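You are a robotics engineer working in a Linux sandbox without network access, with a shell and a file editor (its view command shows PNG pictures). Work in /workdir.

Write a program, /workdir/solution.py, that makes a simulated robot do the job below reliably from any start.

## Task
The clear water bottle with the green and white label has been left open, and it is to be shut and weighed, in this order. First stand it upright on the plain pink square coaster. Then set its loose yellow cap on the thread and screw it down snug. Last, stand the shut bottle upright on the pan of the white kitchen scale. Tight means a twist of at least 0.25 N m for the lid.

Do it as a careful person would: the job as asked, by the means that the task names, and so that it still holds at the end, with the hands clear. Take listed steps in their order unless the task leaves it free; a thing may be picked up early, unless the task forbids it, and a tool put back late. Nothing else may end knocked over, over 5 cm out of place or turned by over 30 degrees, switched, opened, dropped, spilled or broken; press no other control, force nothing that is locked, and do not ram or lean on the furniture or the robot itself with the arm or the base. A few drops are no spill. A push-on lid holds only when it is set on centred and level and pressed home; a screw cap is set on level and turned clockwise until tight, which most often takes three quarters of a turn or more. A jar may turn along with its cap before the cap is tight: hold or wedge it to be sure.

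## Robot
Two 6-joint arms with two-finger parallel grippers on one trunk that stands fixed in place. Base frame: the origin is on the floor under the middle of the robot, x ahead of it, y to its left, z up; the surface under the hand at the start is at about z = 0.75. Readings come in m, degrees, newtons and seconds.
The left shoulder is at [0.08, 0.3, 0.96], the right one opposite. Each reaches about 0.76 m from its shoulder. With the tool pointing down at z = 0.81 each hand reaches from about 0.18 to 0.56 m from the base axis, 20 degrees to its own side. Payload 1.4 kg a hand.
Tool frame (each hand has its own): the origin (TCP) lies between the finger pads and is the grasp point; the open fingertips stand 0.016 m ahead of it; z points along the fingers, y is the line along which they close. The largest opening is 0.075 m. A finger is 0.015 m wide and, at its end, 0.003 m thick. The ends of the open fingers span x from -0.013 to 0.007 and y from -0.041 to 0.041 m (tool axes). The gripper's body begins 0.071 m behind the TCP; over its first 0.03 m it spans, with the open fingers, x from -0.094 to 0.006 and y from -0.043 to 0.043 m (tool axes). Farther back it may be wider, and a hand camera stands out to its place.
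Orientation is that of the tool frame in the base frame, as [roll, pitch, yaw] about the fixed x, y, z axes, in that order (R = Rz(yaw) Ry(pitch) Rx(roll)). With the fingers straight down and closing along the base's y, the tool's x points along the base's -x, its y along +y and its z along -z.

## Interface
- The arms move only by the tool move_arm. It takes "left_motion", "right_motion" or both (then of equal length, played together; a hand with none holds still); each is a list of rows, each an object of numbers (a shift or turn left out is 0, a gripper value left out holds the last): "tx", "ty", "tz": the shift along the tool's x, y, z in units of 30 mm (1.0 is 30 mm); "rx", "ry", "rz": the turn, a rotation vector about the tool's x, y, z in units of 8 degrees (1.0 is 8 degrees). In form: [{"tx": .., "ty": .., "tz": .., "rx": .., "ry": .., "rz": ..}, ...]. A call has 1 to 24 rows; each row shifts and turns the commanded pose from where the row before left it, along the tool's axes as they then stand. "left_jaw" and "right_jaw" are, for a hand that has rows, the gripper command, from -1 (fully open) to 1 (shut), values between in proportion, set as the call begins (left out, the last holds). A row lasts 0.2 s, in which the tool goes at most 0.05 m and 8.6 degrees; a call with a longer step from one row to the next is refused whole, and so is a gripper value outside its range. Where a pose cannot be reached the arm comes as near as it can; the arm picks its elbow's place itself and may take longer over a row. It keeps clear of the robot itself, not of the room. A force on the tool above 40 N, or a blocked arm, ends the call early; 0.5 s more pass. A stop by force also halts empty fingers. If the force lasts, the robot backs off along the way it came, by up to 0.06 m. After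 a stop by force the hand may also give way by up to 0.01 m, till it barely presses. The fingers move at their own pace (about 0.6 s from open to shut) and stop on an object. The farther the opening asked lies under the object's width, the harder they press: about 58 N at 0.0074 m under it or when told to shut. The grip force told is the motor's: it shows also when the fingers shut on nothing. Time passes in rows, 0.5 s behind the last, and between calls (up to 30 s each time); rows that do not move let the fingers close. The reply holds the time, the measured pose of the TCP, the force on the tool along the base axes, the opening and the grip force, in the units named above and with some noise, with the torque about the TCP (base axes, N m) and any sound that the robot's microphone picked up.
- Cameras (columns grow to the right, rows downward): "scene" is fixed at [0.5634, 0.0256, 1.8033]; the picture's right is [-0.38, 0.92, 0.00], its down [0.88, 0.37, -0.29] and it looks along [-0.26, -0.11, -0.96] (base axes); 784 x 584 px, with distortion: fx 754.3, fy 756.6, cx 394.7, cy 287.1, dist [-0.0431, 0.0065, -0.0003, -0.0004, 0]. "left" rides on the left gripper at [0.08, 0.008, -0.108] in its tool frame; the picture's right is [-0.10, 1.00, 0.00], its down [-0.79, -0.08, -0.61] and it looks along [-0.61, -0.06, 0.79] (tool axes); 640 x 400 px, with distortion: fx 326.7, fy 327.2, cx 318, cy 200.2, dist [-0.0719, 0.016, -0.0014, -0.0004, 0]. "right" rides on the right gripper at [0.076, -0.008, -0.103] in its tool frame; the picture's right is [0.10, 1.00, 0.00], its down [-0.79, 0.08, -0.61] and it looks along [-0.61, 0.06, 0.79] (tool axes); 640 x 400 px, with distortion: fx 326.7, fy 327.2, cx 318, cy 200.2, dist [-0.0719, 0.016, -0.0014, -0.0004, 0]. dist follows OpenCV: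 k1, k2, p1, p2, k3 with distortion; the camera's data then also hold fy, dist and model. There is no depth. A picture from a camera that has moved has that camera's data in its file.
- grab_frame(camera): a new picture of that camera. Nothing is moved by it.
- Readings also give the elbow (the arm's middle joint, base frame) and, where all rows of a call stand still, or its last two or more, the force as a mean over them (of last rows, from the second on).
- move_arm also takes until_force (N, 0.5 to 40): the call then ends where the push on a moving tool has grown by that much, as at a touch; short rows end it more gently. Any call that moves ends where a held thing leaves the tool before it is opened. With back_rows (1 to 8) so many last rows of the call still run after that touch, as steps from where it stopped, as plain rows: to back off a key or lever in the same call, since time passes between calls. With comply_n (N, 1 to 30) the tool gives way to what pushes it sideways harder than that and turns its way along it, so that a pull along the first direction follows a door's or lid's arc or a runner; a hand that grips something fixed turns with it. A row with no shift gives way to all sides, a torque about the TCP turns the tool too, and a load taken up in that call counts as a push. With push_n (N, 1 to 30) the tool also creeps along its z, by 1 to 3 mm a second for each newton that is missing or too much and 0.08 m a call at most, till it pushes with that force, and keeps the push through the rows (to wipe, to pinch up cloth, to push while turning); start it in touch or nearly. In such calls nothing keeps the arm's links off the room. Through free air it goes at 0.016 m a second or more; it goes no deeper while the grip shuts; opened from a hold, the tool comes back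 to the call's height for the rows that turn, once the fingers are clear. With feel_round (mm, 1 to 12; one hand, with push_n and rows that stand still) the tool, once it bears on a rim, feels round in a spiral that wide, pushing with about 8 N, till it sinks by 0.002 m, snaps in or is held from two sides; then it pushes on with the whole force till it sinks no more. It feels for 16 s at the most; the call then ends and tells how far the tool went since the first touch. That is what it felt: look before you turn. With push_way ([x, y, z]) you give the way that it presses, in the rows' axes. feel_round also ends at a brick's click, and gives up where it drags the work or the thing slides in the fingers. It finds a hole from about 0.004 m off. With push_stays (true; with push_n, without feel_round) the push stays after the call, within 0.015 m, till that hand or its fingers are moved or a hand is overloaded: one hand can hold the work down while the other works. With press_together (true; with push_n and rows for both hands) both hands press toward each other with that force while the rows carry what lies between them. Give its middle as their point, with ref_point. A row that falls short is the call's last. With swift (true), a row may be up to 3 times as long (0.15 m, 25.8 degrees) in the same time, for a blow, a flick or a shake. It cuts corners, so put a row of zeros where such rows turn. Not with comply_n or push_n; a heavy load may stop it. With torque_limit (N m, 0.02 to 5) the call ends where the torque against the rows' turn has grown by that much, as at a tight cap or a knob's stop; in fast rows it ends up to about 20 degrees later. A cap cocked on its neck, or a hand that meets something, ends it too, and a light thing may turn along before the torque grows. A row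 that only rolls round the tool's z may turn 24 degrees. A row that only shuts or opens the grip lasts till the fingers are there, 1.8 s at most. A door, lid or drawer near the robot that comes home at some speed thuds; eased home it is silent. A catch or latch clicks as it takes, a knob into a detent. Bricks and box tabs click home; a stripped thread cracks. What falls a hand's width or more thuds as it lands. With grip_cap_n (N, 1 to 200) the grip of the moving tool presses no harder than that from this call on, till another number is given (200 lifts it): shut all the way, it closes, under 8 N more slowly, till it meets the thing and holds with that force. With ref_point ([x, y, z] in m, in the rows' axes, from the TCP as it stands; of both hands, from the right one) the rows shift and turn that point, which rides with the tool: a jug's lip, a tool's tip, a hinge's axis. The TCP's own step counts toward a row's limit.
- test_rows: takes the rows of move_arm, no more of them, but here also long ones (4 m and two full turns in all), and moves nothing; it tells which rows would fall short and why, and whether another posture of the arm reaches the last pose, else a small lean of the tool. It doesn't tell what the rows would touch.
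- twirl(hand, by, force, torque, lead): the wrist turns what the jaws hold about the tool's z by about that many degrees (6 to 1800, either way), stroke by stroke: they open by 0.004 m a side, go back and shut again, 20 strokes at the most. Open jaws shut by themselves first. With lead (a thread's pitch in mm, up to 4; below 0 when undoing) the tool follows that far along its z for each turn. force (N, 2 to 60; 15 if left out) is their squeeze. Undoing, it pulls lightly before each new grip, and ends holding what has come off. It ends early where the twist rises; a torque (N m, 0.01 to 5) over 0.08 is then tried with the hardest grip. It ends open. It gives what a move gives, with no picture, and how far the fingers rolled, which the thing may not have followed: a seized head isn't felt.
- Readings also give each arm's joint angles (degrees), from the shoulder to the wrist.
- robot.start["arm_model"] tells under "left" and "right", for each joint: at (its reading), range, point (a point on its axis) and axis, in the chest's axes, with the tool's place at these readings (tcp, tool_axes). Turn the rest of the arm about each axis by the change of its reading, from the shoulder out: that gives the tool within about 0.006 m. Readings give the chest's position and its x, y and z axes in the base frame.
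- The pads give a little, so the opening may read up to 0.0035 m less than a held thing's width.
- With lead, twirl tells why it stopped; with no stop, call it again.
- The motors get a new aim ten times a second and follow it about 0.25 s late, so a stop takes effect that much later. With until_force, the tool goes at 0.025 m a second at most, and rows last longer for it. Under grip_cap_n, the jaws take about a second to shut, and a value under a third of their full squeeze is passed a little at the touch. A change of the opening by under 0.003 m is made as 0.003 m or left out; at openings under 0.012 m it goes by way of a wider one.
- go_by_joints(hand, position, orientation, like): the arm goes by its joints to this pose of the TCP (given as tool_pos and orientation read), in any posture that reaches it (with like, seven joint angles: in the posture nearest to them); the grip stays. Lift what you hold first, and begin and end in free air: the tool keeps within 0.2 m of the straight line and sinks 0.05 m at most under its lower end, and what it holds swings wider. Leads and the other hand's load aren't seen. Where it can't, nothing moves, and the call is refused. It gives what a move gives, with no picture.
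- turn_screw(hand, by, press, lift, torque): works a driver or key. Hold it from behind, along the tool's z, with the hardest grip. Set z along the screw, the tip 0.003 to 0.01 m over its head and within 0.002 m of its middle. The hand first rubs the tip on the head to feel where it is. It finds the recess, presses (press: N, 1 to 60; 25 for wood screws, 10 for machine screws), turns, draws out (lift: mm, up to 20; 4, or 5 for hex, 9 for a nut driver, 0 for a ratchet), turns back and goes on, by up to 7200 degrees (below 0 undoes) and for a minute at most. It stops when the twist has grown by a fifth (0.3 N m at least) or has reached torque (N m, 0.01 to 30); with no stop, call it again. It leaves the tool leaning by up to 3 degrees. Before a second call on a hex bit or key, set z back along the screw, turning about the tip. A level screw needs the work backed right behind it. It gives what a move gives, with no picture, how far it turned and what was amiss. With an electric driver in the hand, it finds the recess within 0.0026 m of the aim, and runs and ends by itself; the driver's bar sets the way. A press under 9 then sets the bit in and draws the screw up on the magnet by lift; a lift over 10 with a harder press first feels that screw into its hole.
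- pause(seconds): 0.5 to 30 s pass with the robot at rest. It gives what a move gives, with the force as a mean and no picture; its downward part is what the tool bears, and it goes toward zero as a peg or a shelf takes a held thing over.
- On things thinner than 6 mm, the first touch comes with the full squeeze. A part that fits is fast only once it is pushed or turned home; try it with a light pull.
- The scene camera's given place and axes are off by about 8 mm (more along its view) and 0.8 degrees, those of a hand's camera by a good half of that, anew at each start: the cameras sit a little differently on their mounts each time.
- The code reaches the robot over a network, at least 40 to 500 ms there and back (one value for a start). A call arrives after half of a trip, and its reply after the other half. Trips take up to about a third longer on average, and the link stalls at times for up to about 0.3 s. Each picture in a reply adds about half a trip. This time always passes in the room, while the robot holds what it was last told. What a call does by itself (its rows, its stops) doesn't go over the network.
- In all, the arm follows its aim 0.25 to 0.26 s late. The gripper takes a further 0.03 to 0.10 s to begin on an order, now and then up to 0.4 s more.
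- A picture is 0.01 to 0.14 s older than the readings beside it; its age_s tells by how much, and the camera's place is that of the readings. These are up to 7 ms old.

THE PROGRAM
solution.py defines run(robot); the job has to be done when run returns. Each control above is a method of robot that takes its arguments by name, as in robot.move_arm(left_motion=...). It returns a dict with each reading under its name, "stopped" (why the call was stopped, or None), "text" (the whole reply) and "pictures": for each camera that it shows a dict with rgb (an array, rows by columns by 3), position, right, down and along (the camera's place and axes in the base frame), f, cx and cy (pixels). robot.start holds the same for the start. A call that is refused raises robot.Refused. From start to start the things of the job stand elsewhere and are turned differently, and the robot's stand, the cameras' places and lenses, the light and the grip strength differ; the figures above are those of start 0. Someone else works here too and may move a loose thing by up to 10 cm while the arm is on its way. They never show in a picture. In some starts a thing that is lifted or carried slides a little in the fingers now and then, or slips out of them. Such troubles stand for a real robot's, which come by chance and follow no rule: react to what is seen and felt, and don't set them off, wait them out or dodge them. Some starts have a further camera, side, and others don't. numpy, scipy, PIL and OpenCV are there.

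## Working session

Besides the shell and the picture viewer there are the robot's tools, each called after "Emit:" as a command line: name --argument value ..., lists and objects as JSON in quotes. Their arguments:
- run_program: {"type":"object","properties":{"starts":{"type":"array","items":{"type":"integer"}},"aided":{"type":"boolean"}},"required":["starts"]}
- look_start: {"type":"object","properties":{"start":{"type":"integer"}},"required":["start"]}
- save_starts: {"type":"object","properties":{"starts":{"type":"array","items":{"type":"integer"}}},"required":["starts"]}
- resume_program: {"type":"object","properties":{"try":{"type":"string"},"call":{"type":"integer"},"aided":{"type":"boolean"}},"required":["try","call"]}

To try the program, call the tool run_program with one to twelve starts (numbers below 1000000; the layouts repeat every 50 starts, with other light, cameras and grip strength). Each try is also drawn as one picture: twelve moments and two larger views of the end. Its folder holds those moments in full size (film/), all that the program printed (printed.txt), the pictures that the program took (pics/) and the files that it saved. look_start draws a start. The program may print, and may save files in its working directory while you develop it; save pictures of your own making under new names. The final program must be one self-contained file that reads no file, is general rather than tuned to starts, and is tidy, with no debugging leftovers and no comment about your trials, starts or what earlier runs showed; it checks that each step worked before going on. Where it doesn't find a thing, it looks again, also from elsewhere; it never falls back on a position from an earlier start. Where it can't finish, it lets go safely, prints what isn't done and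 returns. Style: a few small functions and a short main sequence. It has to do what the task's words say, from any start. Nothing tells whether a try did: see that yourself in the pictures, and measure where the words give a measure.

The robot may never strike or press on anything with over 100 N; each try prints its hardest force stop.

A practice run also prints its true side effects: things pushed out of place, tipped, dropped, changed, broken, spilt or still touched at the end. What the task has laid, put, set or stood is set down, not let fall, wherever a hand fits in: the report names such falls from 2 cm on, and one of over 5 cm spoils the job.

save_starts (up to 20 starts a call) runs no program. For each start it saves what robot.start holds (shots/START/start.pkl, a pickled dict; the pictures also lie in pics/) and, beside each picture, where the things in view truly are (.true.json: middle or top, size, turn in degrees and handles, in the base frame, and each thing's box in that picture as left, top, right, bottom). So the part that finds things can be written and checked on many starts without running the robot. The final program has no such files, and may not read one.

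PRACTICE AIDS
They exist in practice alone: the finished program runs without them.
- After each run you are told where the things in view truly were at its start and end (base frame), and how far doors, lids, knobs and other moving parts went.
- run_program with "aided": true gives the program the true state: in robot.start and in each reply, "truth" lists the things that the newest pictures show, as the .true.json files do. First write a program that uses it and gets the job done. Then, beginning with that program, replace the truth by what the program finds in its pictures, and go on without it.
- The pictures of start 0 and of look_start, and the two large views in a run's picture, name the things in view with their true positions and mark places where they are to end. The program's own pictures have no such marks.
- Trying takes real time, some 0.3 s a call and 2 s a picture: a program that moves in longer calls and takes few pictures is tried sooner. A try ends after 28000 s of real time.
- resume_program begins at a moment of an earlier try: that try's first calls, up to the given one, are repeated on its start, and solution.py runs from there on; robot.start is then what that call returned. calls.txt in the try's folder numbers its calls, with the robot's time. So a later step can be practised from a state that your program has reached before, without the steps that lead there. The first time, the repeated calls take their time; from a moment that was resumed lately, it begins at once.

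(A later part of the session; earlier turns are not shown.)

```bash
cd /workdir; cat dev/src/motion.py; cat dev/src/task.py
```

```text
def camera_axes(picture):
    return np.array([picture["right"], picture["down"], picture["along"]])


class Arm:
    """One arm with its gripper and camera. Its joint angles are the motors' plus offsets learnt from pictures."""

    JOINTS = [0, 1, 3, 4, 5, 6]
    STIFFNESS = np.array([80, 80, 80, 12.5, 11, 11])
    FRICTION = np.radians([0.25, 0.6, 0.55, 0.5, 0.4, 0.25])
    DOUBT = np.radians([0.3, 0.8, 0.6, 1.5, 1.5, 2.5])
    SPARE = np.radians([5, 5, 15, 5, 6, 5])
    RUN_UP = np.radians([1.2, -2, -1.5, 1.5, 2, 2])

    def __init__(self, robot, side, readings):
        self.robot, self.side, self.readings = robot, side, readings
        self.inward = 1 if side == "right" else -1
        model, chest = robot.start["arm_model"][side], np.array(robot.start["chest position"])
        self.q = self.zero = np.radians(model["at"])[self.JOINTS]
        self.limits = np.radians(model["range"])[self.JOINTS].T
        self.points = np.array(model["point"])[self.JOINTS] + chest
        self.axes = np.array([axis / norm(axis) for axis in np.array(model["axis"])[self.JOINTS]])
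        self.tool = np.array(model["tcp"]) + chest, Rotation.from_matrix(np.array(model["tool_axes"]).T).as_matrix()
        self.offsets, self.lead, self.load = np.zeros(6), np.zeros(6), 0.0
        self.sent = p, R = self.reading()
        picture = robot.start["pictures"][side]
        self.mount = (picture["position"] - p) @ R, camera_axes(picture) @ R
        self.lens = self.mount[0]

    def forward(self, q):
        """Position, axes and Jacobian of the tool."""
        R, shift, points, axes = np.eye(3), np.zeros(3), [], []
        for axis, point, angle in zip(self.axes, self.points, q - self.zero):
            points.append(R @ point + shift)
            axes.append(R @ axis)
            step = turn(axis * angle)
            R, shift = R @ step, shift + R @ (point - step @ point)
        p = R @ self.tool[0] + shift
        return p, R @ self.tool[1], np.hstack([np.cross(axes, p - points), axes]).T

    def solve(self, p, R, margin=0.0):
        """Joint angles for a pose, or None where it is out of reach."""
        q, weight = self.q, np.array([1, 1, 1, 0.2, 0.2, 0.2])
        for _ in range(30):
            at, axes, J = self.forward(q)
            error, J = weight * np.r_[p - at, rotvec(R @ axes.T)], weight[:, None] * J
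            if norm(error) < 5e-5:
                room = np.minimum(q - self.offsets - self.limits[0], self.limits[1] - q + self.offsets)
                return q if all(room > margin * self.SPARE) else None
            step = np.linalg.solve(J.T @ J + 1e-4 * np.eye(6), J.T @ error)
            q = q + step * min(1, 0.4 / np.abs(step).max())
            q[2] = max(q[2], 0.05)
        return None

    def reaches(self, p, R, margin=1.0):
        return self.solve(p, R, margin) is not None

    def read(self, name):
        return np.array(self.readings[f"{self.side}_{name}"])

    def reading(self):
        return self.read("tool_pos"), Rotation.from_euler("xyz", self.read("orientation"), degrees=True).as_matrix()

    def corrected(self, p, R):
        (p1, R1, _), (p0, R0, _) = self.forward(self.q), self.forward(self.q - self.offsets)
        return p + p1 - p0, R1 @ R0.T @ R

    def pose(self):
        return self.corrected(*self.reading())

    def aim(self):
        return self.forward(self.q)[:2]

    def heading(self):
        return np.degrees(np.arctan2(*self.aim()[1][:2, 1] * [-1, 1]))

    def heading_to(self, point):
        return np.degrees(np.arctan2(*(point - self.points[0])[1::-1]))

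    def line(self, p, R, speed):
        """Joint angles along an eased straight line, or along a joint move where the line leaves the reach."""
        p0, R0 = self.aim()
        spin = rotvec(R @ R0.T)
        count = int(max(norm(p - p0), 0.3 * norm(spin)) / speed / 0.2) + 2
        shares = 0.5 - 0.5 * np.cos(np.pi * np.arange(1, count + 1) / count)
        path = [self.solve(p0 + share * (p - p0), turn(share * spin) @ R0) for share in shares]
        if path[-1] is None:
            raise Trouble(f"the {self.side} hand does not reach {p.round(2)}")
        if any(q is None for q in path):
            return [self.q + share * (path[-1] - self.q) for share in shares]
        return path

    def rows_to(self, q):
        """Rows that bring the joints to q, leading them by their friction and by their sag under the load."""
        self.lead = np.clip(self.lead + 4 * (q - self.q), -self.FRICTION, self.FRICTION)
        self.q = q
        p, R, _ = self.forward(q - self.offsets + self.lead + self.load * self.forward(q)[2][2] / self.STIFFNESS)
        shift, spin = (p - self.sent[0]) @ self.sent[1], rotvec(self.sent[1].T @ R)
        self.sent = p, R
        parts = int(max(norm(shift) / 0.048, np.degrees(norm(spin)) / 8.4)) + 1
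        steps = [np.r_[turn(-spin * i / parts) @ shift / 0.03, np.degrees(spin) / 8] / parts for i in range(parts)]
        return [dict(zip(("tx", "ty", "tz", "rx", "ry", "rz"), step.tolist())) for step in steps]

    def send(self, rows, **options):
        self.readings.update(self.robot.move_arm(**{f"{self.side}_motion": rows}, **options))
        if self.readings["stopped"] or "short by" in self.readings["text"]:
            self.q = np.radians(self.read("joint angles"))[self.JOINTS] + self.offsets
            self.sent, self.lead = self.reading(), np.zeros(6)
            raise Trouble(f"the {self.side} arm was stopped: {self.readings['stopped'] or 'it fell short'}")

    def play(self, path):
        rows = [row for q in path for row in self.rows_to(q)]
        for first_row in range(0, len(rows), 24):
            self.send(rows[first_row:first_row + 24])

    def move(self, p, R=None, speed=0.12):
        self.play(self.line(p, self.aim()[1] if R is None else R, speed))

    def nudge(self, shift):
        """A fine shift, by way of a rise and a new descent, so that friction holds each joint back alike every time."""
        p, R = self.aim()
        q = self.line(p + shift, R, 1.0)[-1]
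        self.play([q + share * self.RUN_UP for share in (0.5, 1, 1, 0.9, 0.65, 0.35, 0.1, 0)])

    def swing(self, pivot, angle):
        """Turn the hand about the upright through the pivot."""
        p, R = self.aim()
        spins = [turn(np.radians(part) * UP) for part in np.linspace(0, angle, int(abs(angle) / 6) + 2)[1:]]
        path = [self.solve(pivot + spin @ (p - pivot), spin @ R) for spin in spins]
        self.play([q for q in path if q is not None] or [self.q])

    def overhead(self, p, heading):
        """A pose clear of all that stands on the table, over p or drawn back from it."""
        poses = ((np.r_[p[:2], SAFE_HEIGHT] - back * unit(self.heading_to(p)), tool_axes(heading, tilt))
                 for back in np.arange(0, 0.3, 0.015) for tilt in (35, 48, 25))
        return first((pose for pose in poses if self.reaches(*pose)), "the air over the table")

    def travel(self, p, heading, tilt, speed=0.25):
        if self.aim()[0][2] < SAFE_HEIGHT - 0.04:
            self.move(*self.overhead(self.aim()[0], self.heading()), speed)
        if p[2] < SAFE_HEIGHT - 0.04:
            self.move(*self.overhead(p, heading), speed)
        self.move(p, tool_axes(heading, tilt), speed)

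    def park(self):
        """Go out of the way, and give the pose anew so that the robot's command is the one kept here."""
        self.travel(np.array([0.26, -0.5 * self.inward, 1.04]), -10 * self.inward, 27)
        self.sent = p, R = self.forward(self.q - self.offsets)[:2]
        angles = Rotation.from_matrix(R).as_euler("xyz", degrees=True)
        self.readings.update(self.robot.go_by_joints(hand=self.side, position=p.tolist(), orientation=angles.tolist()))

    def grip(self, gap, force=25):
        """Set the opening, and tell the one reached."""
        self.send([{"tx": 0.0}] * (2 if gap else 7), grip_cap_n=force, **{f"{self.side}_jaw": 1 - 2 * gap / OPEN})
        return self.read("finger_gap")

    def picture(self):
        return self.robot.grab_frame(camera=self.side)["pictures"][self.side]

    def look(self):
        picture = self.picture()
        R = camera_axes(picture).T @ self.mount[1]
        p, R = self.corrected(picture["position"] - R @ self.mount[0], R)
        return View(picture, p + R @ self.lens, self.mount[1] @ R.T)

    def sight(self, thing, guess, reach):
        """Where a thing is. Its height is known and it stands level, so what it shows otherwise is the joints' error."""
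        view = self.look()
        pose = view.find(thing, guess, [reach, reach, 0.04], 0.14)
        p, _, J = self.forward(self.q)
        shifts = J[:3] + np.cross(J[3:].T, pose[:3] - p).T
        along = (pose[:3] - view.position) * [1, 1, 0] / norm((pose[:3] - view.position)[:2])
        effects = np.array([shifts[2] / 0.003, along @ J[3:] / 0.01]) * self.DOUBT
        errors = np.array([(guess[2] - pose[2]) / 0.003, along @ np.cross(upward(pose), UP) / 0.01])
        change = self.DOUBT * (effects.T @ np.linalg.solve(effects @ effects.T + np.eye(2), errors))
        self.offsets, self.q = self.offsets + change, self.q + change
        return np.r_[(pose[:3] + shifts @ change)[:2], guess[2]]

    def find_lens(self):
        """The camera's true place on the hand follows from where it shows the open fingertips."""
        score, pose = View(self.picture(), *self.mount).match(FINGERS, np.zeros(3), 0.018, 0.0)
        self.lens = self.mount[0] - pose[:3]


SIDE_TILT, BOTTLE_WEIGHT, CARRY_HEIGHT = 76, 4.9, 0.038
LABEL_TO_GRIP, LABEL_TO_RING = 0.043 * UP, (RING_HEIGHT - LABEL_LOW) * UP
CAP_HOVER, CAP_SEATED, TIGHT = 0.025, 0.014, 0.45


class Job:
    """The two arms, and where the bottle (the middle of its label's foot) was last seen."""

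    def __init__(self, robot):
        readings = dict(robot.start)
        self.robot, self.left, self.right = robot, Arm(robot, "left", readings), Arm(robot, "right", readings)
        self.bottle, self.floor, self.cap_place = None, TABLE, None


# Looking for things

def fixed_views(robot):
    for name in sorted(set(robot.start["pictures"]) - {"left", "right"}):
        picture = robot.grab_frame(camera=name)["pictures"][name]
        yield View(picture, np.array(picture["position"]), camera_axes(picture)), 0.0


def hand_views(arm):
    for heading in arm.inward * np.array([30, 52, 8]):
        arm.travel(np.r_[arm.points[0][:2], 1.06] + 0.26 * unit(heading), heading, 33)
        yield arm.look(), 0.04
    arm.park()


def survey(job, thing):
    """Roughly where a thing is, looking from one place after another till it is beyond doubt."""
    if thing is BOTTLE:
        views, middle, reach, sure = chain(hand_views(job.right), hand_views(job.left)), [0.55, -0.05], [0.3, 0.35], 0.3
    else:
        views, middle, reach, sure = chain(fixed_views(job.robot), hand_views(job.left), hand_views(job.right)), [0.46, 0], [0.25, 0.48], 0.5
    best, place = thing.least_score, None
    for view, doubt in views:
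        score, pose = view.match(thing, np.r_[middle, thing.height], np.r_[reach, doubt], 3 * doubt)
        if score > best:
            best, place = score, np.r_[pose[:2], thing.height]
        if best > sure:
            break
    if place is None:
        raise Trouble(f"the {thing.name} is nowhere to be seen")
    return place


def find_bottle(job):
    if job.bottle is None:
        job.bottle = survey(job, BOTTLE) + (job.floor - TABLE) * UP


def stand_off(arm, point, height, backs, headings, tilts):
    """The first posture in reach that faces a point from some way back."""
    spots = ((np.r_[point[:2], height] - back * unit(heading), heading, tilt) for back in backs for heading in headings for tilt in tilts)
    return first((spot for spot in spots if arm.reaches(spot[0], tool_axes(*spot[1:]))), "a place to look from")


def overlook(arm, place):
    """Put the camera where it has the place, and a bottle on it, in view."""
    arm.travel(*stand_off(arm, place, 1.03, np.arange(0.18, 0.5, 0.03), arm.heading_to(place) + arm.inward * fanned(15, 60), (15, 22, 29)))


# The bottle

def side_heading(arm, point):
    """A heading from which the hand can come at the bottle, take it and lift it; None if there is none."""
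    point = np.r_[point[:2], BOTTLE.height] + LABEL_TO_GRIP
    for margin in (1.0, 0.3):
        for heading in arm.heading_to(point) + arm.inward * fanned(5, 70):
            if all(arm.reaches(point + shift, tool_axes(heading, SIDE_TILT), margin) for shift in (0.05 * UP, -0.06 * unit(heading))):
                return heading
    return None


def face_bottle(arm, bottle):
    """Stand off from the bottle with all of it in view, and tell where it is."""
    headings = side_heading(arm, bottle) + arm.inward * fanned(10, 30)
    p, heading, tilt = stand_off(arm, bottle, bottle[2] + 0.125, np.arange(0.12, 0.25, 0.02), headings, (50,))
    if norm(arm.aim()[0] - p) > 0.05:
        arm.travel(p, heading, tilt)
    return arm.sight(BOTTLE, bottle, 0.11)


def grasp_bottle(arm, bottle):
    bottle = face_bottle(arm, bottle)
    heading = side_heading(arm, bottle)
    R = tool_axes(heading, SIDE_TILT)
    arm.move(bottle + LABEL_TO_GRIP - 0.06 * unit(heading), R)
    bottle = arm.sight(BOTTLE, bottle, 0.03)
    for back in (0.03, 0.0):
        arm.move(bottle + LABEL_TO_GRIP - back * unit(heading), R, 0.06)
        bottle = arm.look().find(LABEL, bottle, [0.012, 0.012, 0.005], 0.02)[:3]
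    if not 0.055 < arm.grip(0.0) < 0.068:
        raise Trouble("the fingers missed the bottle")


def label_in_hand(arm):
    return arm.look().find(LABEL, arm.pose()[0] - LABEL_TO_GRIP - 0.01 * UP, [0.015, 0.015, 0.025], 0.1)[:3]


def carry(arm, place):
    """Take the held bottle to just over a place, in stages, making up for any slide in the fingers."""
    arm.load = BOTTLE_WEIGHT
    height = BOTTLE.height + CARRY_HEIGHT
    arm.move(arm.aim()[0] + (height - label_in_hand(arm)[2]) * UP, speed=0.04)
    start = arm.aim()[0]
    path = arm.line(np.r_[place[:2], start[2]], tool_axes(side_heading(arm, place), SIDE_TILT), 0.05)
    for stage in np.array_split(path, len(path) // 12 + 1):
        p, R, _ = arm.forward(stage[-1])
        arm.move(np.r_[p[:2], arm.pose()[0][2] + height - label_in_hand(arm)[2]], R, 0.06)


def set_down(arm, drop):
    """Lower the bottle, then stop bearing its weight till the hand sinks no more."""
    arm.move(arm.aim()[0] - drop * UP, speed=0.025)
    arm.load = 0.0
    for _ in range(5):
        p = arm.pose()[0]
        arm.move(p)
        if p[2] - arm.pose()[0][2] < 0.004:
            return


def back_off(arm):
    away = -unit(arm.heading())
    arm.grip(OPEN)
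    arm.move(arm.pose()[0] + 0.06 * away, speed=0.05)
    arm.move(arm.aim()[0] + 0.06 * UP + 0.04 * away, tool_axes(arm.heading(), 55))


def miss(arm, bottle, target):
    """From the standing bottle to the middle of the target, as one picture shows the two."""
    overlook(arm, bottle)
    view = arm.look()
    seen = view.on_level(view.find(BOTTLE, bottle, [0.04, 0.04, 0.015], 0.06), bottle[2])
    middle = view.on_level(view.find(target, np.r_[seen[:2], target.height], [0.12, 0.12, 0.015], 0.05), target.height)
    return (middle - seen) * [1, 1, 0]


def stand_on(job, target, tolerance):
    place = survey(job, target)
    find_bottle(job)
    pairs = (job.right, job.left), (job.left, job.right)
    holder, watcher = first((pair for pair in pairs if None not in (side_heading(pair[0], job.bottle), side_heading(pair[0], place))), "the bottle")
    watcher.park()
    overlook(holder, place)
    place = holder.sight(target, place, 0.12)
    for _ in range(3):
        grasp_bottle(holder, job.bottle)
        carry(holder, place)
        overlook(watcher, place)
        seen = watcher.sight(target, place, 0.13)
        watcher.park()
        if norm(seen - place) > 0.035:
            carry(holder, seen)
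        label = label_in_hand(holder)
        set_down(holder, label[2] - LABEL_LOW - target.height + 0.002)
        job.floor, job.bottle = target.height, np.r_[label[:2], target.height + LABEL_LOW]
        back_off(holder)
        error = miss(holder, job.bottle, target)
        print("MISS", error * 1e3, true_miss(target))
        if norm(error) < tolerance:
            return holder.park()
        place = np.r_[job.bottle[:2], target.height] + error
    raise Trouble(f"the bottle is not in the middle of the {target.name}")


# The cap

def hand_at_cap(cap, heading, tilt, depth=0.004):
    """The pose in which the lowest corners of the fingertips lie this deep under the cap's middle."""
    R = tool_axes(heading, tilt)
    return cap - 0.002 * unit(heading) - depth * UP - R @ [0.007, 0, 0.016], R


def plan_stroke(arm, neck, limit):
    """The first heading, the tilt and the angle of the longest clockwise stroke in reach that begins under the limit."""
    plans = []
    for tilt in (30, 35, 40, 45, 50):
        headings = [heading for heading in arm.heading_to(neck) + np.arange(-45, 46, 5) if heading < limit
                    and all(arm.reaches(*hand_at_cap(neck + rise * UP, heading, tilt), 0.7) for rise in (0.01, 0.05))]
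        if headings:
            plans.append((min(np.ptp(headings), 60), -tilt, max(headings)))
    angle, tilt, heading = first(sorted(plans, reverse=True), "the neck")
    return heading, -tilt, angle


def pick_cap(arm, cap, bottle, tilt):
    def clearance(heading):
        return min(norm((cap + along * unit(heading) - bottle)[:2]) for along in np.linspace(-0.25, 0.04, 15))

    headings = [h for h in arm.heading_to(cap) + fanned(10, 60) if arm.reaches(*hand_at_cap(cap, h, tilt))]
    heading = first(sorted(headings, key=lambda h: -min(clearance(h), 0.1)), "the cap")
    arm.travel(cap + 0.11 * UP - 0.04 * unit(heading), heading, 25)
    seen = arm.look().find(CAP, cap, [0.12, 0.12, 0.025], 0.05)[:3]
    if norm((seen - cap)[:2]) > 0.045:
        raise Trouble("the cap has been moved")
    arm.grip(0.058)
    for rise in (0.025, 0.008):
        arm.move(*hand_at_cap(seen + rise * UP, heading, tilt), 0.06)
        seen = arm.look().find(CAP, seen, 0.02, 0.05)[:3]
    arm.move(arm.aim()[0] + hand_at_cap(seen, heading, tilt)[0] - arm.pose()[0], speed=0.02)
    if not 0.026 < arm.grip(0.0) < 0.035:
        raise Trouble("the fingers missed the cap")
    place = arm.aim()[0], heading, tilt
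    arm.move(place[0] + 0.03 * UP, speed=0.04)
    return place


def cap_to_ring(arm, watcher, bottle, neck):
    """From the held cap to the ring on the neck. Each of the two cameras tells the part across its line of sight."""
    view, side = arm.look(), watcher.look()
    p, R = arm.pose()
    cap = view.find(CAP, p + R @ [0.002, 0, 0.013], 0.01, 0.05)[:3]
    ring = view.find(RING, neck, [0.015, 0.015, 0.008], 0.03)[:3]
    body = side.find(BOTTLE, bottle, 0.015, 0.04)
    height = cap[2] - ring[2]
    over = body[:3] + (LABEL_TO_RING[2] + height) * upward(body)
    skirt = side.find(CAP_SKIRT, over + (cap - ring) * [1, 1, 0], [0.008, 0.008, 0.005], 0.0)[:3]
    ways = np.cross(UP, [cap - view.position, skirt - side.position])
    offset = np.r_[np.linalg.solve(ways[:, :2], [ways[0] @ (ring - cap), ways[1] @ (over - skirt)]), -height]
    M = turn([0, 0, -np.radians(arm.heading())])
    print("OFFSET left", M @ (ring - cap) * 1e3, "both", M @ offset * 1e3, "true", true_offset(arm))
    return offset


def seat_cap(arm, watcher, bottle, neck, heading, tilt):
    arm.travel(hand_at_cap(neck + (CAP_HOVER + 0.012) * UP, heading, tilt)[0], heading, tilt, 0.12)
    for _ in range(12):
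        error = cap_to_ring(arm, watcher, bottle, neck) + CAP_HOVER * UP
        if norm(error[:2]) < 0.0011 and abs(error[2]) < 0.0025:
            drop = (CAP_HOVER - error[2] - CAP_SEATED + 0.002) * UP
            arm.move(arm.aim()[0] - drop, speed=0.012)
            if -cap_to_ring(arm, watcher, bottle, neck)[2] < CAP_SEATED + 0.003:
                return
            error = drop
        arm.nudge(error)
    raise Trouble("the cap does not go onto the neck")


def take_hold(arm, heading, tilt, force):
    """Centre the open fingers on the cap that sits on the bottle, shut them, and tell where the cap is."""
    for _ in range(6):
        p, R = arm.pose()
        cap = arm.look().find(CAP_TOP, p + R @ [0.002, 0, 0.013] - 0.005 * UP, 0.02, 0.02)[:3]
        error = hand_at_cap(cap, heading, tilt, 0.003)[0] - p
        print("REGRIP", error * 1e3)
        if norm(error[:2]) < 0.0025 and abs(error[2]) < 0.0016:
            break
        arm.nudge(error)
    if not 0.026 < arm.grip(0.0, force) < 0.035:
        raise Trouble("the fingers missed the cap on the bottle")
    return cap + arm.aim()[0] - p


def screw_down(arm, heading, tilt, angle):
    """Turn the cap clockwise, stroke by stroke, till the twist on the hand shows that it is tight."""
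    steps = int(angle / 10)
    for turned in np.arange(0, 900, angle):
        cap = take_hold(arm, heading, tilt, 25 if turned < 450 else 35)
        for _ in range(steps):
            arm.swing(cap, -angle / steps)
            if arm.read("torque")[2] > TIGHT:
                return
        arm.grip(0.055)
        arm.swing(cap, angle)
    raise Trouble("the cap does not come tight")


def shut_bottle(job):
    holder, turner = job.right, job.left
    find_bottle(job)
    holder.park()
    heading, tilt, angle = plan_stroke(turner, job.bottle + LABEL_TO_RING, side_heading(holder, job.bottle) - 50)
    print("PLAN", side_heading(holder, job.bottle), heading, tilt, angle)
    turner.travel(*stand_off(turner, job.bottle, 1.06 - 0.003 * tilt, (0.1, 0.08, 0.13), heading + fanned(10, 40), (tilt,)))
    neck = turner.sight(BOTTLE, job.bottle, 0.1) + LABEL_TO_RING
    capped = turner.look().match(CAP_TOP, neck + CAP_SEATED * UP, [0.008, 0.008, 0.004], 0.03)[0] > CAP_TOP.least_score
    turner.park()
    if capped:
        turner.grip(0.055)
        turner.travel(hand_at_cap(neck + CAP_HOVER * UP, heading, tilt)[0], heading, tilt)
    else:
        cap = survey(job, CAP)
        job.bottle = face_bottle(holder, job.bottle)
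        job.cap_place = pick_cap(turner, cap, job.bottle, tilt)
        seat_cap(turner, holder, job.bottle, neck, heading, tilt)
        job.cap_place = None
        turner.grip(0.055)
    grasp_bottle(holder, job.bottle)
    screw_down(turner, heading, tilt, angle)
    turner.grip(OPEN)
    turner.park()
    back_off(holder)
    holder.park()


def let_go(job):
    """Put down what the hands hold, draw them back, and forget where the bottle was."""
    job.bottle = None
    for arm in (job.left, job.right):
        if job.cap_place and arm is job.left and arm.read("finger_gap") > 0.02:
            arm.travel(job.cap_place[0] + 0.02 * UP, *job.cap_place[1:], 0.12)
            arm.move(job.cap_place[0], speed=0.02)
        job.cap_place = None
        if arm.load:
            set_down(arm, 0.02)
        if arm.aim()[1][2, 2] > -0.45:
            back_off(arm)
        arm.grip(OPEN)
        arm.park()


def run(robot):
    job = Job(robot)
    steps = [("stand the bottle on the coaster", lambda: stand_on(job, COASTER, 0.012)),
             ("screw the cap on", lambda: shut_bottle(job)),
             ("stand the bottle on the scale", lambda: stand_on(job, SCALE, 0.025))]
    for arm in (job.left, job.right):
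        arm.find_lens()
        arm.park()
    for _ in range(RETRIES):
        try:
            while steps:
                steps[0][1]()
                steps.pop(0)
            return
        except Trouble as trouble:
            print(f"Trouble: {trouble}")
            let_go(job)
    print("Not done:", ", ".join(name for name, _ in steps))
```

```bash
cd /workdir; cat dev/src/debug.py dev/src/draw.py dev/mk.sh dev/build.sh dev/last.sh dev/show.py dev/vt.py
```

```text
import pickle,sys,traceback
np.set_printoptions(precision=1,suppress=True,linewidth=200)
LOG=[];IMS=[];STATE={'T':{}};MOVES=[]
NAMES={'cap':'lid','cap on the bottle':'lid','cap in the hand':'lid','bottle':'water bottle','label':'water bottle','neck':'water bottle','coaster':'pink pulp coaster','scale':'kitchen scale pan'}
def true_offset(arm):
    T=STATE['T']
    if 'lid' in T and 'water bottle' in T: return turn([0,0,-np.radians(arm.heading())])@(np.array(T['water bottle']['centre'])+.0925*UP-T['lid']['centre'])*1e3,T['lid']['tilt'],T['water bottle']['tilt']
def _wrap():
    vi,vm,snd,run0=View.__init__,View.match,Arm.send,run
    def init(self,picture,*a):
        vi(self,picture,*a);self.pic=picture;self.args=a;self.cam=STATE.get('cam','')
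    def match(self,thing,centre,reach,lean):
        s,pose=vm(self,thing,centre,reach,lean);T=STATE['T'];t=T.get(NAMES.get(thing.name));fn=sys._getframe(1)
        while fn.f_code.co_name in('find','sight','match'): fn=fn.f_back
        err=''
        if t:
            c=np.array(t.get('centre') or t['top'],float)+UP*{'bottle':-.045,'label':-.045,'neck':.0925}.get(thing.name,0);err=f"err{(pose[:3]-c)*1e3} tilt {t.get('tilt')}"
        print(f"{len(LOG):3d} {self.cam[:2]} {fn.f_code.co_name} {thing.name} {s:.2f} d{(pose[:3]-centre)*1e3} lean{np.degrees(pose[4:])} {err}")
        pic=dict(self.pic);pic['png']=cv2.imencode('.png',pic.pop('rgb'))[1]
        LOG.append(dict(pic=pic,args=self.args,cam=self.cam,fn=fn.f_code.co_name,thing=thing.name,centre=centre,reach=reach,lean=lean,score=s,pose=pose,T=dict(T),rd=STATE.get('rd')))
        IMS.append(draw(self,thing,pose,f"{len(LOG)-1} {self.cam[:2]} {thing.name} {s:.2f}",160))
        return s,pose
    def send(self,rows,**o):
        try: snd(self,rows,**o)
        finally:
            STATE['rd']={k:v for k,v in self.readings.items() if k not in('pictures','arm_model','truth')}
            for t in self.readings.get('truth',[]): STATE['T'][t['name']]=t
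            qm=None
            MOVES.append(dict(side=self.side,q=self.q,qm=qm,lead=self.lead,load=self.load,J=self.forward(self.q)[2],rd=STATE['rd'],o=o,T=dict(STATE['T']),fn=[f.name for f in traceback.extract_stack()[-6:-1]]))
            if self.load or o or MOVES[-1]['fn'][-2]=='swing': print('    ',self.side[0],'t%.0f'%self.readings['time_s'],'lag',(self.pose()[0]-self.aim()[0])*1e3,np.degrees(rotvec(self.pose()[1]@self.aim()[1].T)),'gap %.1f'%(self.read('finger_gap')*1e3),'tz',self.read('torque')[2],[(n[:3],STATE['T'][n]['centre'][2],STATE['T'][n].get('tilt'),STATE['T'][n].get('yaw')) for n in('water bottle','lid') if n in STATE['T']])
            extra=[l for l in self.readings['text'].split('\n') if any(w in l.lower() for w in('sound','heard','thud','click','crack','short'))]
            if extra: print('TEXT',extra)
    class Proxy:
        def __init__(s,r): s.r=r
        def __getattr__(s,n): return getattr(s.r,n)
        def grab_frame(s,camera):
            d=s.r.grab_frame(camera=camera);STATE['cam']=camera
            for t in d.get('truth',[]): STATE['T'][t['name']]=t
            return d
    def run1(robot):
        for t in robot.start.get('truth',[]): STATE['T'][t['name']]=t
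        try: run0(Proxy(robot))
        except Exception: print(traceback.format_exc()[-700:])
        pickle.dump(dict(log=LOG,moves=MOVES),open('log.pkl','wb'));sheet(IMS,10,'fits.png');print(' '*TAIL+'.')
    View.__init__,View.match,Arm.send=init,match,send
    return run1
TAIL=2100
run=_wrap()
RETRIES=2
def true_miss(target):
    T=STATE['T'];t=T.get(NAMES[target.name])
    if t and 'water bottle' in T: return (np.array(t.get('centre') or t['top'])-T['water bottle']['centre'])[:2]*1e3


def draw(view,thing,pose,text='',size=200):
    p=view.pic;K=np.array([[p['f'],0,p['cx']],[0,p['fy'],p['cy']],[0,0,1]])
    im=cv2.undistort(p['rgb'],K,np.array(p['dist'],float))[...,::-1].copy()
    ray=pose[:3]-view.position;yaw=pose[3] if not thing.is_round else np.arctan2(-ray[1],-ray[0])
    up=upward(pose);side=np.cross(up,[np.cos(yaw),np.sin(yaw),0]);F=view.project@np.c_[np.cross(side,up),side,up,ray]
    G=thing.shape(2*norm(ray)/view.focal,-ray[2]/norm(ray))
    pr=lambda X:(lambda y:y[:,:2]/y[:,2:])(np.c_[X,np.ones(len(X))]@F.T)
    a,b=pr(np.vstack([g[1] for g in G])),pr(np.vstack([g[2] for g in G]))
    c=(b.min(0)+b.max(0))/2;z=size/(np.ptp(b,axis=0).max()*1.5+6);f=-1 if im.shape[0]==400 else 1
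    M=np.array([[f*z,0,size/2-f*z*c[0]],[0,f*z,size/2-f*z*c[1]]]);o=cv2.warpAffine(im,M,(size,size))
    for P,col in((a,(255,0,0)),(b,(0,0,255))):
        for q in P@M[:,:2].T+M[:,2]:
            if np.isfinite(q).all() and np.abs(q).max()<1e4: cv2.circle(o,tuple(int(round(x*8)) for x in q),8,col,-1,cv2.LINE_AA,3)
    cv2.putText(o,text,(2,12),0,.4,(0,0,0),3);cv2.putText(o,text,(2,12),0,.4,(255,255,255),1)
    return o
def sheet(ims,cols=7,name='/tmp/m.png'):
    ims=list(ims)+[ims[0]*0]*(-len(ims)%cols);cv2.imwrite(name,np.vstack([np.hstack(ims[i:i+cols]) for i in range(0,len(ims),cols)]))
bash /workdir/dev/build.sh head.py vision.py motion.py task.py draw.py debug.py
cd /workdir/dev/src; cat "$@" > /workdir/solution.py; python3 -m py_compile /workdir/solution.py
cd /workdir; d=$(ls -d runs/$1* | tail -1); sed 's/  */ /g; s/\[ /[/g; s/ \]/]/g; s/np.float64//g' $d/printed.txt | cut -c1-${2:-190}
"""show.py run i j ... : full pictures of log entries, with the run's fits below"""
import sys,glob,pickle,cv2,numpy as np
d=glob.glob(f'/workdir/runs/{sys.argv[1]}*')[0];L=pickle.load(open(d+'/log.pkl','rb'))['log']
ims=[]
for i in sys.argv[2:]:
    if i=='f': continue
    im=cv2.imdecode(L[int(i)]['pic']['png'],1)[...,::-1]
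    im=im[::-1,::-1].copy() if im.shape[0]==400 else cv2.resize(im,(640,400));cv2.putText(im,i,(4,16),0,.6,(0,255,0),2);ims.append(im)
ims+=[np.zeros((400,640,3),'uint8')]*(len(ims)%2)
rows=[np.hstack(ims[i:i+2]) for i in range(0,len(ims),2)]
if 'f' in sys.argv: f=cv2.imread(d+'/fits.png');rows.append(cv2.resize(f,None,fx=.8,fy=.8,interpolation=cv2.INTER_AREA))
cv2.imwrite('/tmp/m.png',np.vstack(rows))
from data import *
import time,sys
exec(open('/workdir/dev/src/head.py').read()+open('/workdir/dev/src/vision.py').read()+open('/workdir/dev/src/draw.py').read())
NAMES={CAP:'lid',BOTTLE:'water bottle',LABEL:'water bottle',COASTER:'pink pulp coaster',SCALE:'kitchen scale pan'}
def true(sh,k):
    n=NAMES[k]
    return np.r_[sh['T'][n]['top' if k is SCALE else 'centre'][:2],k.height] if n in sh['T'] else None
def view(sh):
    p=sh['pic'];v=View(p,np.array(p['position']),np.array([p['right'],p['down'],p['along']]));v.pic=p;return v
THINGS={t.name:t for t in (BOTTLE,LABEL,RING,CAP,CAP_TOP,CAP_SKIRT,COASTER,SCALE,FINGERS)}
def logs(pat):
    for f in sorted(glob.glob(f'/workdir/runs/{pat}*/log.pkl')):
        for i,e in enumerate(pickle.load(open(f,'rb'))['log']):
            e['run']=f.split('/')[3].replace('_start','s');e['i']=i;yield e
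def lview(e):
    p=dict(e['pic'],rgb=cv2.imdecode(e['pic']['png'],1));v=View(p,*e['args']);v.pic=p;return v
_SH={}
def hview(sh):
    """hand view with fingertip shift; also TCP"""
    k=sh['start'],sh['cam'];ax=lambda p:np.array([p['right'],p['down'],p['along']])
    if k not in _SH:
        d=pickle.load(open(f'/workdir/shots/{k[0]}/start.pkl','rb'));p=d['pictures'][k[1]]
        R=Rotation.from_euler('xyz',d[k[1]+'_orientation'],degrees=True).as_matrix();m=(np.array(p['position'])-d[k[1]+'_tool_pos'])@R;A=ax(p)@R
        s,pose=View(p,m,A).match(FINGERS,np.zeros(3),.018,0);_SH[k]=m,A,m-pose[:3],s
    m,A,lens,s=_SH[k];p=sh['pic'];R=ax(p).T@A;tcp=p['position']-R@m
    v=View(p,tcp+R@lens,ax(p));v.pic=p;v.tcp=tcp;return v
exec(open('/workdir/dev/src/motion.py').read())
class Fake:
    def __init__(s,n): s.start=pickle.load(open(f'/workdir/shots/{n}/start.pkl','rb'))
def arm_of(n,side):
    r=Fake(n);return Arm(r,side,dict(r.start))
```

```bash
cd /workdir; bash dev/mk.sh
```

```text
(no output)
```

Emit:
run_program --starts '[0]' --aided true

```text
start 0: the program ran to its end; ended at 383 s after 272 calls; force stops 0; side effects: none; picture: runs/020_start0/film.png
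truly, at the start (base frame, m): water bottle middle [0.532, -0.047, 0.856], turned -176.0 degrees; pink pulp coaster middle [0.388, 0.084, 0.751], turned -73.0 degrees; kitchen scale pan top [0.448, -0.239, 0.768], turned -90.0 degrees; kitchen scale tare button middle [0.344, -0.294, 0.769], slid to -0.0 (shut 0.0, open 0.002); kitchen scale middle [0.43, -0.239, 0.759], turned -90.0 degrees; lid middle [0.43, 0.231, 0.756], turned -90.0 degrees; pink cards in an open sleeve middle [0.37, -0.45, 0.751], turned -90.0 degrees; sponge middle [0.6, 0.215, 0.766]; rough cream art board middle [0.605, 0.36, 0.751], turned -88.0 degrees; blue wave gift box lid middle [0.59, -0.49, 0.779], turned -88.0 degrees; blue wave gift box middle [0.59, -0.49, 0.77], turned -88.0 degrees; blank art board middle [0.61, 0.51, 0.751], turned -92.0 degrees; rinsing bowl middle [0.78, 0.23, 0.784], turned -90.0 degrees; dish of rice paste middle [0.78, 0.39, 0.761], turned -90.0 degrees; blank art board middle [0.61, 0.66, 0.751], turned -87.0 degrees
truly, at the end (base frame, m): water bottle middle [0.453, -0.233, 0.874], turned -163.0 degrees; pink pulp coaster middle [0.388, 0.084, 0.751], turned -73.0 degrees; kitchen scale pan top [0.448, -0.239, 0.768], turned -90.0 degrees; pink cards in an open sleeve middle [0.37, -0.45, 0.751], turned -90.0 degrees; lid middle [0.453, -0.233, 0.978], turned 9.0 degrees; kitchen scale tare button middle [0.344, -0.294, 0.769], slid to -0.0 (shut 0.0, open 0.002); blue wave gift box lid middle [0.59, -0.49, 0.779], turned -88.0 degrees; kitchen scale middle [0.43, -0.239, 0.759], turned -90.0 degrees; blue wave gift box middle [0.59, -0.49, 0.77], turned -88.0 degrees
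truly, parts that move: kitchen scale tare button slides from 0 (shut) to 2 (open) mm: -0 at the start, -0 to -0 on the way, -0 at the end; right bench drawer slides from 0 (shut) to 360 (open) mm: 0 at the start, 0 to 0 on the way, 0 at the end; middle bench drawer slides from 0 (shut) to 360 (open) mm: 0 at the start, 0 to 0 on the way, 0 at the end; sealer arm turns from -28 (shut) to 0 (open) degrees: -28 at the start, -28 to -28 on the way, -28 at the end; sealer timer dial turns from -60 (shut) to 60 (open) degrees: -60 at the start, -60 to -60 on the way, -60 at the end
 0.3] gap 60.5 tz -0.09 [('wat', 0.875, 0, -163.0), ('lid', 0.978, 0, 9.0)]
     r t372 lag [-0.4  0.6 -0.2] [-0.2  0.1  0.1] gap 74.5 tz 0.01 [('wat', 0.874, 0, -163.0), ('lid', 0.978, 0, 9.0)]
 94 ri miss bottle 0.30 d[-3.1  1.7 -9.9] lean[3.4 1. ] err[-8.9  6.1 -9.4] tilt 0
 95 ri miss scale 0.58 d[ 3.2 -3.9 -7.3] lean[0.9 0.4] err[-10.1   6.1  -7.3] tilt None
MISS [-2.5 -5.  -0. ] [-5. -6.]
                                                                                                                                                                                                                                                                                                                                                                                                                                                                                                                                                                                                                                                                                                                                                                                                                                                                                                                                                                                                                                                                                                                                                                                                                                                                                                                                                                                                                                                                          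                                                                                                                                                                                                                                                                                                                                                                                                                                                                                                                                                                                                                                                                                                          .
```

```bash
cd /workdir; bash dev/last.sh 020 170 | grep -v '^ *[lr] t' 
```

```text
 0 le find_lens fingertips 0.63 d[1.9 1.2 -6.5] lean[0. 0.] 
 1 ri find_lens fingertips 0.50 d[-10. -0.3 11.5] lean[0. 0.] 
 2 sc survey coaster 0.70 d[-60.6 77.9 0.] lean[0. 0.] err[11.4 -6.1 1.] tilt 0
 3 ri survey bottle 0.39 d[-10.8 27. 10.2] lean[1.5 2.3] err[7.2 24. 10.7] tilt 0
 4 ri stand_on coaster 0.70 d[-18.5 32. 11.5] lean[-1.3 -2.6] err[-7.1 25.9 12.5] tilt 0
 5 ri face_bottle bottle 0.53 d[-6.7 -22. 3.4] lean[-2. 1.6] err[0.5 2. 3.9] tilt 0
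 6 ri grasp_bottle bottle 0.44 d[-2.1 -2.7 2.4] lean[-0.6 0.4] err[-6.8 4. 2.9] tilt 0
 7 ri grasp_bottle label 0.62 d[2.1 0.4 0.8] lean[-1.1 -0.8] err[-6.2 4.8 1.3] tilt 0
 8 ri grasp_bottle label 0.63 d[-1. -1.2 -0.7] lean[-1.1 -0.7] err[-7.2 3.6 0.6] tilt 0
 9 ri label_in_hand label 0.65 d[-0.2 0.9 11.1] lean[-1.7 -1.5] err[-5.4 4.9 0.7] tilt 0
 10 ri label_in_hand label 0.64 d[-0.4 1.1 10.7] lean[-2.1 -1.1] err[-3.7 4.5 4.7] tilt 0
 11 ri label_in_hand label 0.64 d[-1.1 1.1 10.9] lean[-1.8 -1.4] err[-6.2 8.4 5.] tilt 1
 12 le stand_on coaster 0.51 d[12. -24.8 4.3] lean[-1. 7.6] err[-0.3 -9.7 5.3] tilt 0
 13 ri label_in_hand label 0.63 d[-0.6 1.7 11.3] lean[-1.7 -2.7] err[-7.2 10.5 5.9] tilt 0
 14 ri miss bottle 0.33 d[-2.9 9.1 -12.8] lean[3.4 2.4] err[-12.1 16.7 -12.3] tilt 0
 15 ri miss coaster 0.45 d[3.3 -4.5 1.9] lean[1.4 -2.8] err[-18.7 12.3 2.9] tilt 0
MISS [4.2 -3.3 -0.] [3. -10.]
PLAN 51.81478641526761 -2.1521109758933505 30 60
 16 le shut_bottle bottle 0.40 d[20.9 5.3 5.3] lean[-0.9 -1.4] err[11.7 12.8 5.8] tilt 0
 17 le shut_bottle cap on the bottle 0.08 d[-8. -0.5 -4.] lean[1.7 -1.7] err[-46.2 -129.6 205.] tilt 0
 18 sc survey cap 0.67 d[-16.5 225.4 -0.] lean[0. 0.] err[13.5 -5.6 0.4] tilt 0
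 19 ri face_bottle bottle 0.52 d[-1.7 1.2 0.5] lean[0.8 -0.4] err[-11. 8.7 1.] tilt 0
 20 le pick_cap cap 0.71 d[-14.3 18.9 -1.5] lean[1.5 -0.5] err[-0.8 13.4 -1.1] tilt 0
 21 le pick_cap cap 0.65 d[-1.1 -1.5 -1.9] lean[1.6 -2.6] err[-1.9 11.9 -3.] tilt 0
 22 le pick_cap cap 0.59 d[-0.5 -2.2 -0.9] lean[0.8 -2.8] err[-2.4 9.6 -3.8] tilt 0
 23 le cap_to_ring cap 0.56 d[-4.7 0.1 -5.6] lean[0.6 -1.7] err[4.9 6.7 -3.8] tilt 2
 24 le cap_to_ring neck 0.52 d[-3.7 -0.1 -0.5] lean[1.5 -1.2] err[3.1 7.7 -0.] tilt 0
 25 ri cap_to_ring bottle 0.51 d[0.1 0. -0.1] lean[-0.2 -0.1] err[-9.2 7. 0.4] tilt 0
 26 ri cap_to_ring cap in the hand 0.48 d[-5.2 -2.7 3.1] lean[0. 0.] err[-13.3 3.1 -0.3] tilt 2
OFFSET left [1.3 0.1 -33.7] both [4.4 -0.1 -33.7] true (array([3. , -0.9, -37.5]), 2, 0)
 27 le cap_to_ring cap 0.55 d[-5. 0.2 -4.7] lean[1. -1.] err[4.4 7.3 -3.5] tilt 2
 28 le cap_to_ring neck 0.49 d[12. -0. 8.] lean[1.7 -1.7] err[18.9 7.8 8.5] tilt 0
 29 ri cap_to_ring bottle 0.51 d[-0.2 -0.4 -0.2] lean[0.1 0.3] err[-9.4 6.6 0.3] tilt 0
 30 ri cap_to_ring cap in the hand 0.11 d[-8. -5.9 5.] lean[0. 0.] err[-31.6 0.9 -6.7] tilt 2
Trouble: the cap in the hand is not where it was expected
 31 ri survey bottle 0.39 d[-176. 156.3 -7.3] lean[2.7 3.7] err[-11. 12.3 -8.8] tilt 0
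PLAN 52.30109945179815 -1.6684776827835144 30 60
 32 le shut_bottle bottle 0.39 d[17.7 -4.1 0.7] lean[0.5 -0.5] err[6.7 8.2 1.2] tilt 0
 33 le shut_bottle cap on the bottle 0.09 d[-0.1 7.4 -1.6] lean[-1.5 -0.3] err[-34.2 -125.1 207.4] tilt 0
 34 sc survey cap 0.68 d[-21.2 227.3 -0.] lean[0. 0.] err[13.8 -5.7 0.4] tilt 0
 35 ri face_bottle bottle 0.49 d[-0.6 -5. 0.6] lean[0.3 0.6] err[-11.6 7.3 1.1] tilt 0
 36 le pick_cap cap 0.70 d[-14.4 16.2 -1.3] lean[1. -2.7] err[-0.6 10.5 -0.9] tilt 0
 37 le pick_cap cap 0.66 d[-1.4 0.2 -2.] lean[2.3 -0.4] err[-2. 10.7 -2.9] tilt 0
 38 le pick_cap cap 0.60 d[-0. -0.8 -0.3] lean[0.7 -2.9] err[-2. 9.9 -3.2] tilt 0
 39 le cap_to_ring cap 0.51 d[-2.4 -0.1 -3.4] lean[2.2 -1.1] err[4.6 6.1 -3.3] tilt 1
 40 le cap_to_ring neck 0.52 d[-2.7 -0.3 -0.9] lean[1.3 1.4] err[3.2 6.3 -0.4] tilt 0
 41 ri cap_to_ring bottle 0.50 d[1.9 1.1 -0.3] lean[-0.2 -0.2] err[-10.3 8.3 0.2] tilt 0
 42 ri cap_to_ring cap in the hand 0.44 d[-0.3 2.5 2.9] lean[0. 0.] err[-9.9 10. 0.2] tilt 1
OFFSET left [-1.4 -1.9 -32.5] both [0.7 -2. -32.5] true (array([0.1, -2. , -35.5]), 1, 0)
 43 le cap_to_ring cap 0.51 d[-2.4 -0.1 -3.1] lean[1.9 -1.] err[3.6 6.4 -3.] tilt 1
 44 le cap_to_ring neck 0.51 d[-3.2 -0.5 -0.6] lean[1. 0.9] err[2.7 6. -0.1] tilt 0
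 45 ri cap_to_ring bottle 0.50 d[1.3 0.7 -0.1] lean[-0.1 -0.2] err[-10.8 7.9 0.4] tilt 0
 46 ri cap_to_ring cap in the hand 0.42 d[-3.1 -1.7 1.6] lean[0. 0.] err[-13.1 5.9 -0.9] tilt 1
OFFSET left [-2. 0.6 -25.6] both [-0.3 0.5 -25.6] true (array([-1. , 1. , -28.5]), 1, 0)
 47 le cap_to_ring cap 0.49 d[-1.4 -0.1 -3.8] lean[1.2 -0.6] err[4.7 6.1 -4.4] tilt 2
 48 le cap_to_ring neck 0.52 d[6.4 -0.6 1.2] lean[1.7 -1.4] err[11.3 6. 1.7] tilt 0
 49 ri cap_to_ring bottle 0.51 d[1.7 1.2 -0.6] lean[0.5 0.4] err[-11.4 8.4 -0.1] tilt 0
 50 ri cap_to_ring cap in the hand 0.40 d[3.9 -3.4 4.8] lean[0. 0.] err[-12.7 6. -1.4] tilt 2
OFFSET left [6.6 0. -9.4] both [0.4 0.3 -9.4] true (array([0. , 0. , -15.5]), 2, 0)
 51 ri face_bottle bottle 0.51 d[1.7 1. -0.3] lean[0.3 0.1] err[-11.4 8.2 0.2] tilt 0
 52 ri grasp_bottle bottle 0.34 d[3.1 -1.9 2.7] lean[-1.6 -0.8] err[-7.8 6.2 3.2] tilt 0
 53 ri grasp_bottle label 0.61 d[1. 0.6 0.3] lean[-1.1 -1.1] err[-8.6 6.6 0.8] tilt 0
 54 ri grasp_bottle label 0.60 d[-0.9 -1.6 -0.6] lean[-1.1 -1.1] err[-9.5 5.1 0.2] tilt 0
 55 le take_hold cap on the bottle 0.56 d[-3.1 0.4 1.3] lean[-1.1 -0.1] err[4.3 5.8 -4.5] tilt 0
REGRIP [-2.4 0.4 -1.6]
 56 le take_hold cap on the bottle 0.49 d[3.6 0.5 -0.2] lean[0.8 -1.1] err[8.1 5.4 -5.2] tilt 0
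REGRIP [4.4 0.5 -3.1]
 57 le take_hold cap on the bottle 0.54 d[-4.6 1.5 5.] lean[-0.7 -1.] err[4.5 5.6 -4.5] tilt 0
REGRIP [-3.8 1.5 2.1]
 58 le take_hold cap on the bottle 0.47 d[4. -1. 1.2] lean[0.7 -1.] err[8.3 5.3 -5.2] tilt 0
REGRIP [4.9 -1.1 -1.7]
 59 le take_hold cap on the bottle 0.58 d[-7. 1. 3.1] lean[-1.1 0.4] err[4.1 6. -4.2] tilt 0
REGRIP [-6.2 1. 0.2]
 60 le take_hold cap on the bottle 0.48 d[1.2 -0.4 3.] lean[-0.8 -1.] err[6.7 6. -4.9] tilt 0
REGRIP [2. -0.4 0.1]
 61 le take_hold cap on the bottle 0.48 d[3.8 1.1 0.9] lean[0.9 -1.1] err[7.2 4.4 -5.3] tilt 1
REGRIP [4.6 1.1 -2.]
 62 le take_hold cap on the bottle 0.55 d[-4.4 2.1 5.3] lean[-0.3 1.1] err[5. 6.3 -4.5] tilt 1
REGRIP [-3.6 2. 2.4]
 63 le take_hold cap on the bottle 0.47 d[3.3 0.2 1.6] lean[0.9 -0.9] err[8.6 5.8 -5.3] tilt 1
REGRIP [4.1 0.1 -1.3]
 64 le take_hold cap on the bottle 0.56 d[-4.3 -0.4 4.6] lean[-0.7 -0.9] err[5.7 6. -4.9] tilt 1
REGRIP [-3.5 -0.5 1.7]
 65 le take_hold cap on the bottle 0.47 d[2.9 0.4 1.4] lean[1.1 0.5] err[8.6 5.6 -5.3] tilt 1
REGRIP [3.7 0.4 -1.5]
 66 le take_hold cap on the bottle 0.51 d[-0.8 -0.1 4.2] lean[0.2 0.3] err[6.8 5.8 -5.3] tilt 1
REGRIP [0. -0.1 1.3]
 67 le take_hold cap on the bottle 0.57 d[-5.1 1.3 2.1] lean[-1.1 1.1] err[2.9 5. -4.2] tilt 2
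REGRIP [-4.3 1.3 -0.8]
 68 le take_hold cap on the bottle 0.49 d[1.2 2.4 5.] lean[0.5 -0.9] err[6.5 6. -4.4] tilt 2
REGRIP [2. 2.4 2.]
 69 le take_hold cap on the bottle 0.48 d[1.1 -0.9 1.2] lean[0. 1.1] err[7.1 6. -4.5] tilt 2
REGRIP [1.9 -1. -1.7]
 70 le take_hold cap on the bottle 0.57 d[-4.5 -1.5 2.4] lean[-1.1 1.1] err[5. 5.8 -4.5] tilt 2
REGRIP [-3.7 -1.6 -0.5]
 71 le take_hold cap on the bottle 0.48 d[2.9 1.4 3.1] lean[1. -1.] err[7.9 6. -4.5] tilt 2
REGRIP [3.7 1.3 0.2]
 72 le take_hold cap on the bottle 0.53 d[-1.3 0. 2.6] lean[-1.1 1.] err[6.9 5.9 -5.1] tilt 2
REGRIP [-0.5 -0. -0.4]
 73 le take_hold cap on the bottle 0.55 d[-3.6 0. 2.8] lean[-1.1 -0.] err[4.3 5.1 -4.6] tilt 3
REGRIP [-2.8 0. -0.1]
 74 le take_hold cap on the bottle 0.51 d[0.9 2.3 2.8] lean[0.7 -0.] err[5.7 6.2 -4.9] tilt 3
REGRIP [1.8 2.2 -0.1]
 75 le take_hold cap on the bottle 0.48 d[0.4 -0.7 3.3] lean[0.8 -0.2] err[7.1 6.2 -5.2] tilt 3
REGRIP [1.2 -0.8 0.4]
 76 le take_hold cap on the bottle 0.55 d[-3.4 -1.1 1.5] lean[-1. 1.1] err[3.3 4.1 -4.4] tilt 3
REGRIP [-2.5 -1.1 -1.4]
 77 le take_hold cap on the bottle 0.49 d[-0.6 0.4 5.9] lean[0.7 0.2] err[4.3 5.5 -3.7] tilt 3
REGRIP [0.2 0.4 3.]
 78 le take_hold cap on the bottle 0.47 d[3.8 0.2 2.8] lean[1.1 -1.1] err[6.9 5.5 -4.3] tilt 3
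REGRIP [4.5 0.2 -0.2]
 79 le take_hold cap on the bottle 0.56 d[-4.6 1. 2.2] lean[-1.1 1.] err[4.3 5.6 -4.4] tilt 3
REGRIP [-3.7 0.9 -0.7]
 80 le take_hold cap on the bottle 0.46 d[1.8 -0.2 3.5] lean[0.9 0.1] err[6.8 5.3 -4.7] tilt 3
REGRIP [2.6 -0.2 0.6]
 81 le take_hold cap on the bottle 0.54 d[-3. 0. 2.8] lean[0.5 0.3] err[5.6 5.4 -4.6] tilt 3
REGRIP [-2.2 0. -0.1]
 82 sc survey scale 0.74 d[-4.6 -248.6 0.] lean[0. 0.] err[7.4 -9.6 0.] tilt None
 83 ri stand_on scale 0.73 d[-17.4 18.4 -7.7] lean[0.8 -0.2] err[-10.1 8.9 -7.7] tilt None
 84 ri face_bottle bottle 0.52 d[1.3 4. 6.6] lean[-0.5 -0.9] err[-5.8 11.2 7.1] tilt 0
 85 ri grasp_bottle bottle 0.36 d[0.9 -1.4 3.] lean[-1.1 -1.] err[-7.4 6. 3.5] tilt 0
 86 ri grasp_bottle label 0.62 d[0.6 0.9 0.6] lean[-1.1 -1.1] err[-7.9 6.1 1.1] tilt 0
 87 ri grasp_bottle label 0.62 d[-0.7 -1. -1.1] lean[-1.1 -1.1] err[-8.6 5.1 0.] tilt 0
 88 ri label_in_hand label 0.62 d[-1.9 -0.3 10.] lean[-1.4 -1.4] err[-8.5 7.3 1.4] tilt 0
 89 ri label_in_hand label 0.63 d[-2.2 -0.2 10.5] lean[-1.8 -1.6] err[-7.7 7.8 3.9] tilt 1
 90 ri label_in_hand label 0.63 d[-2.5 -0.8 9.7] lean[-1. -1.3] err[-6.3 5.6 3.] tilt 1
 91 ri label_in_hand label 0.64 d[-1.6 0.5 10.3] lean[-1.9 -1.9] err[-6.8 5. 2.4] tilt 1
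 92 le stand_on scale 0.53 d[11.2 -1.9 4.8] lean[1.2 0.1] err[11.2 7.1 4.8] tilt None
 93 ri label_in_hand label 0.64 d[-2.1 0.1 10.1] lean[-1.6 -1.4] err[-6.8 3.3 1.] tilt 1
 94 ri miss bottle 0.30 d[-3.1 1.7 -9.9] lean[3.4 1.] err[-8.9 6.1 -9.4] tilt 0
 95 ri miss scale 0.58 d[3.2 -3.9 -7.3] lean[0.9 0.4] err[-10.1 6.1 -7.3] tilt None
MISS [-2.5 -5. -0.] [-5. -6.]
 .
```

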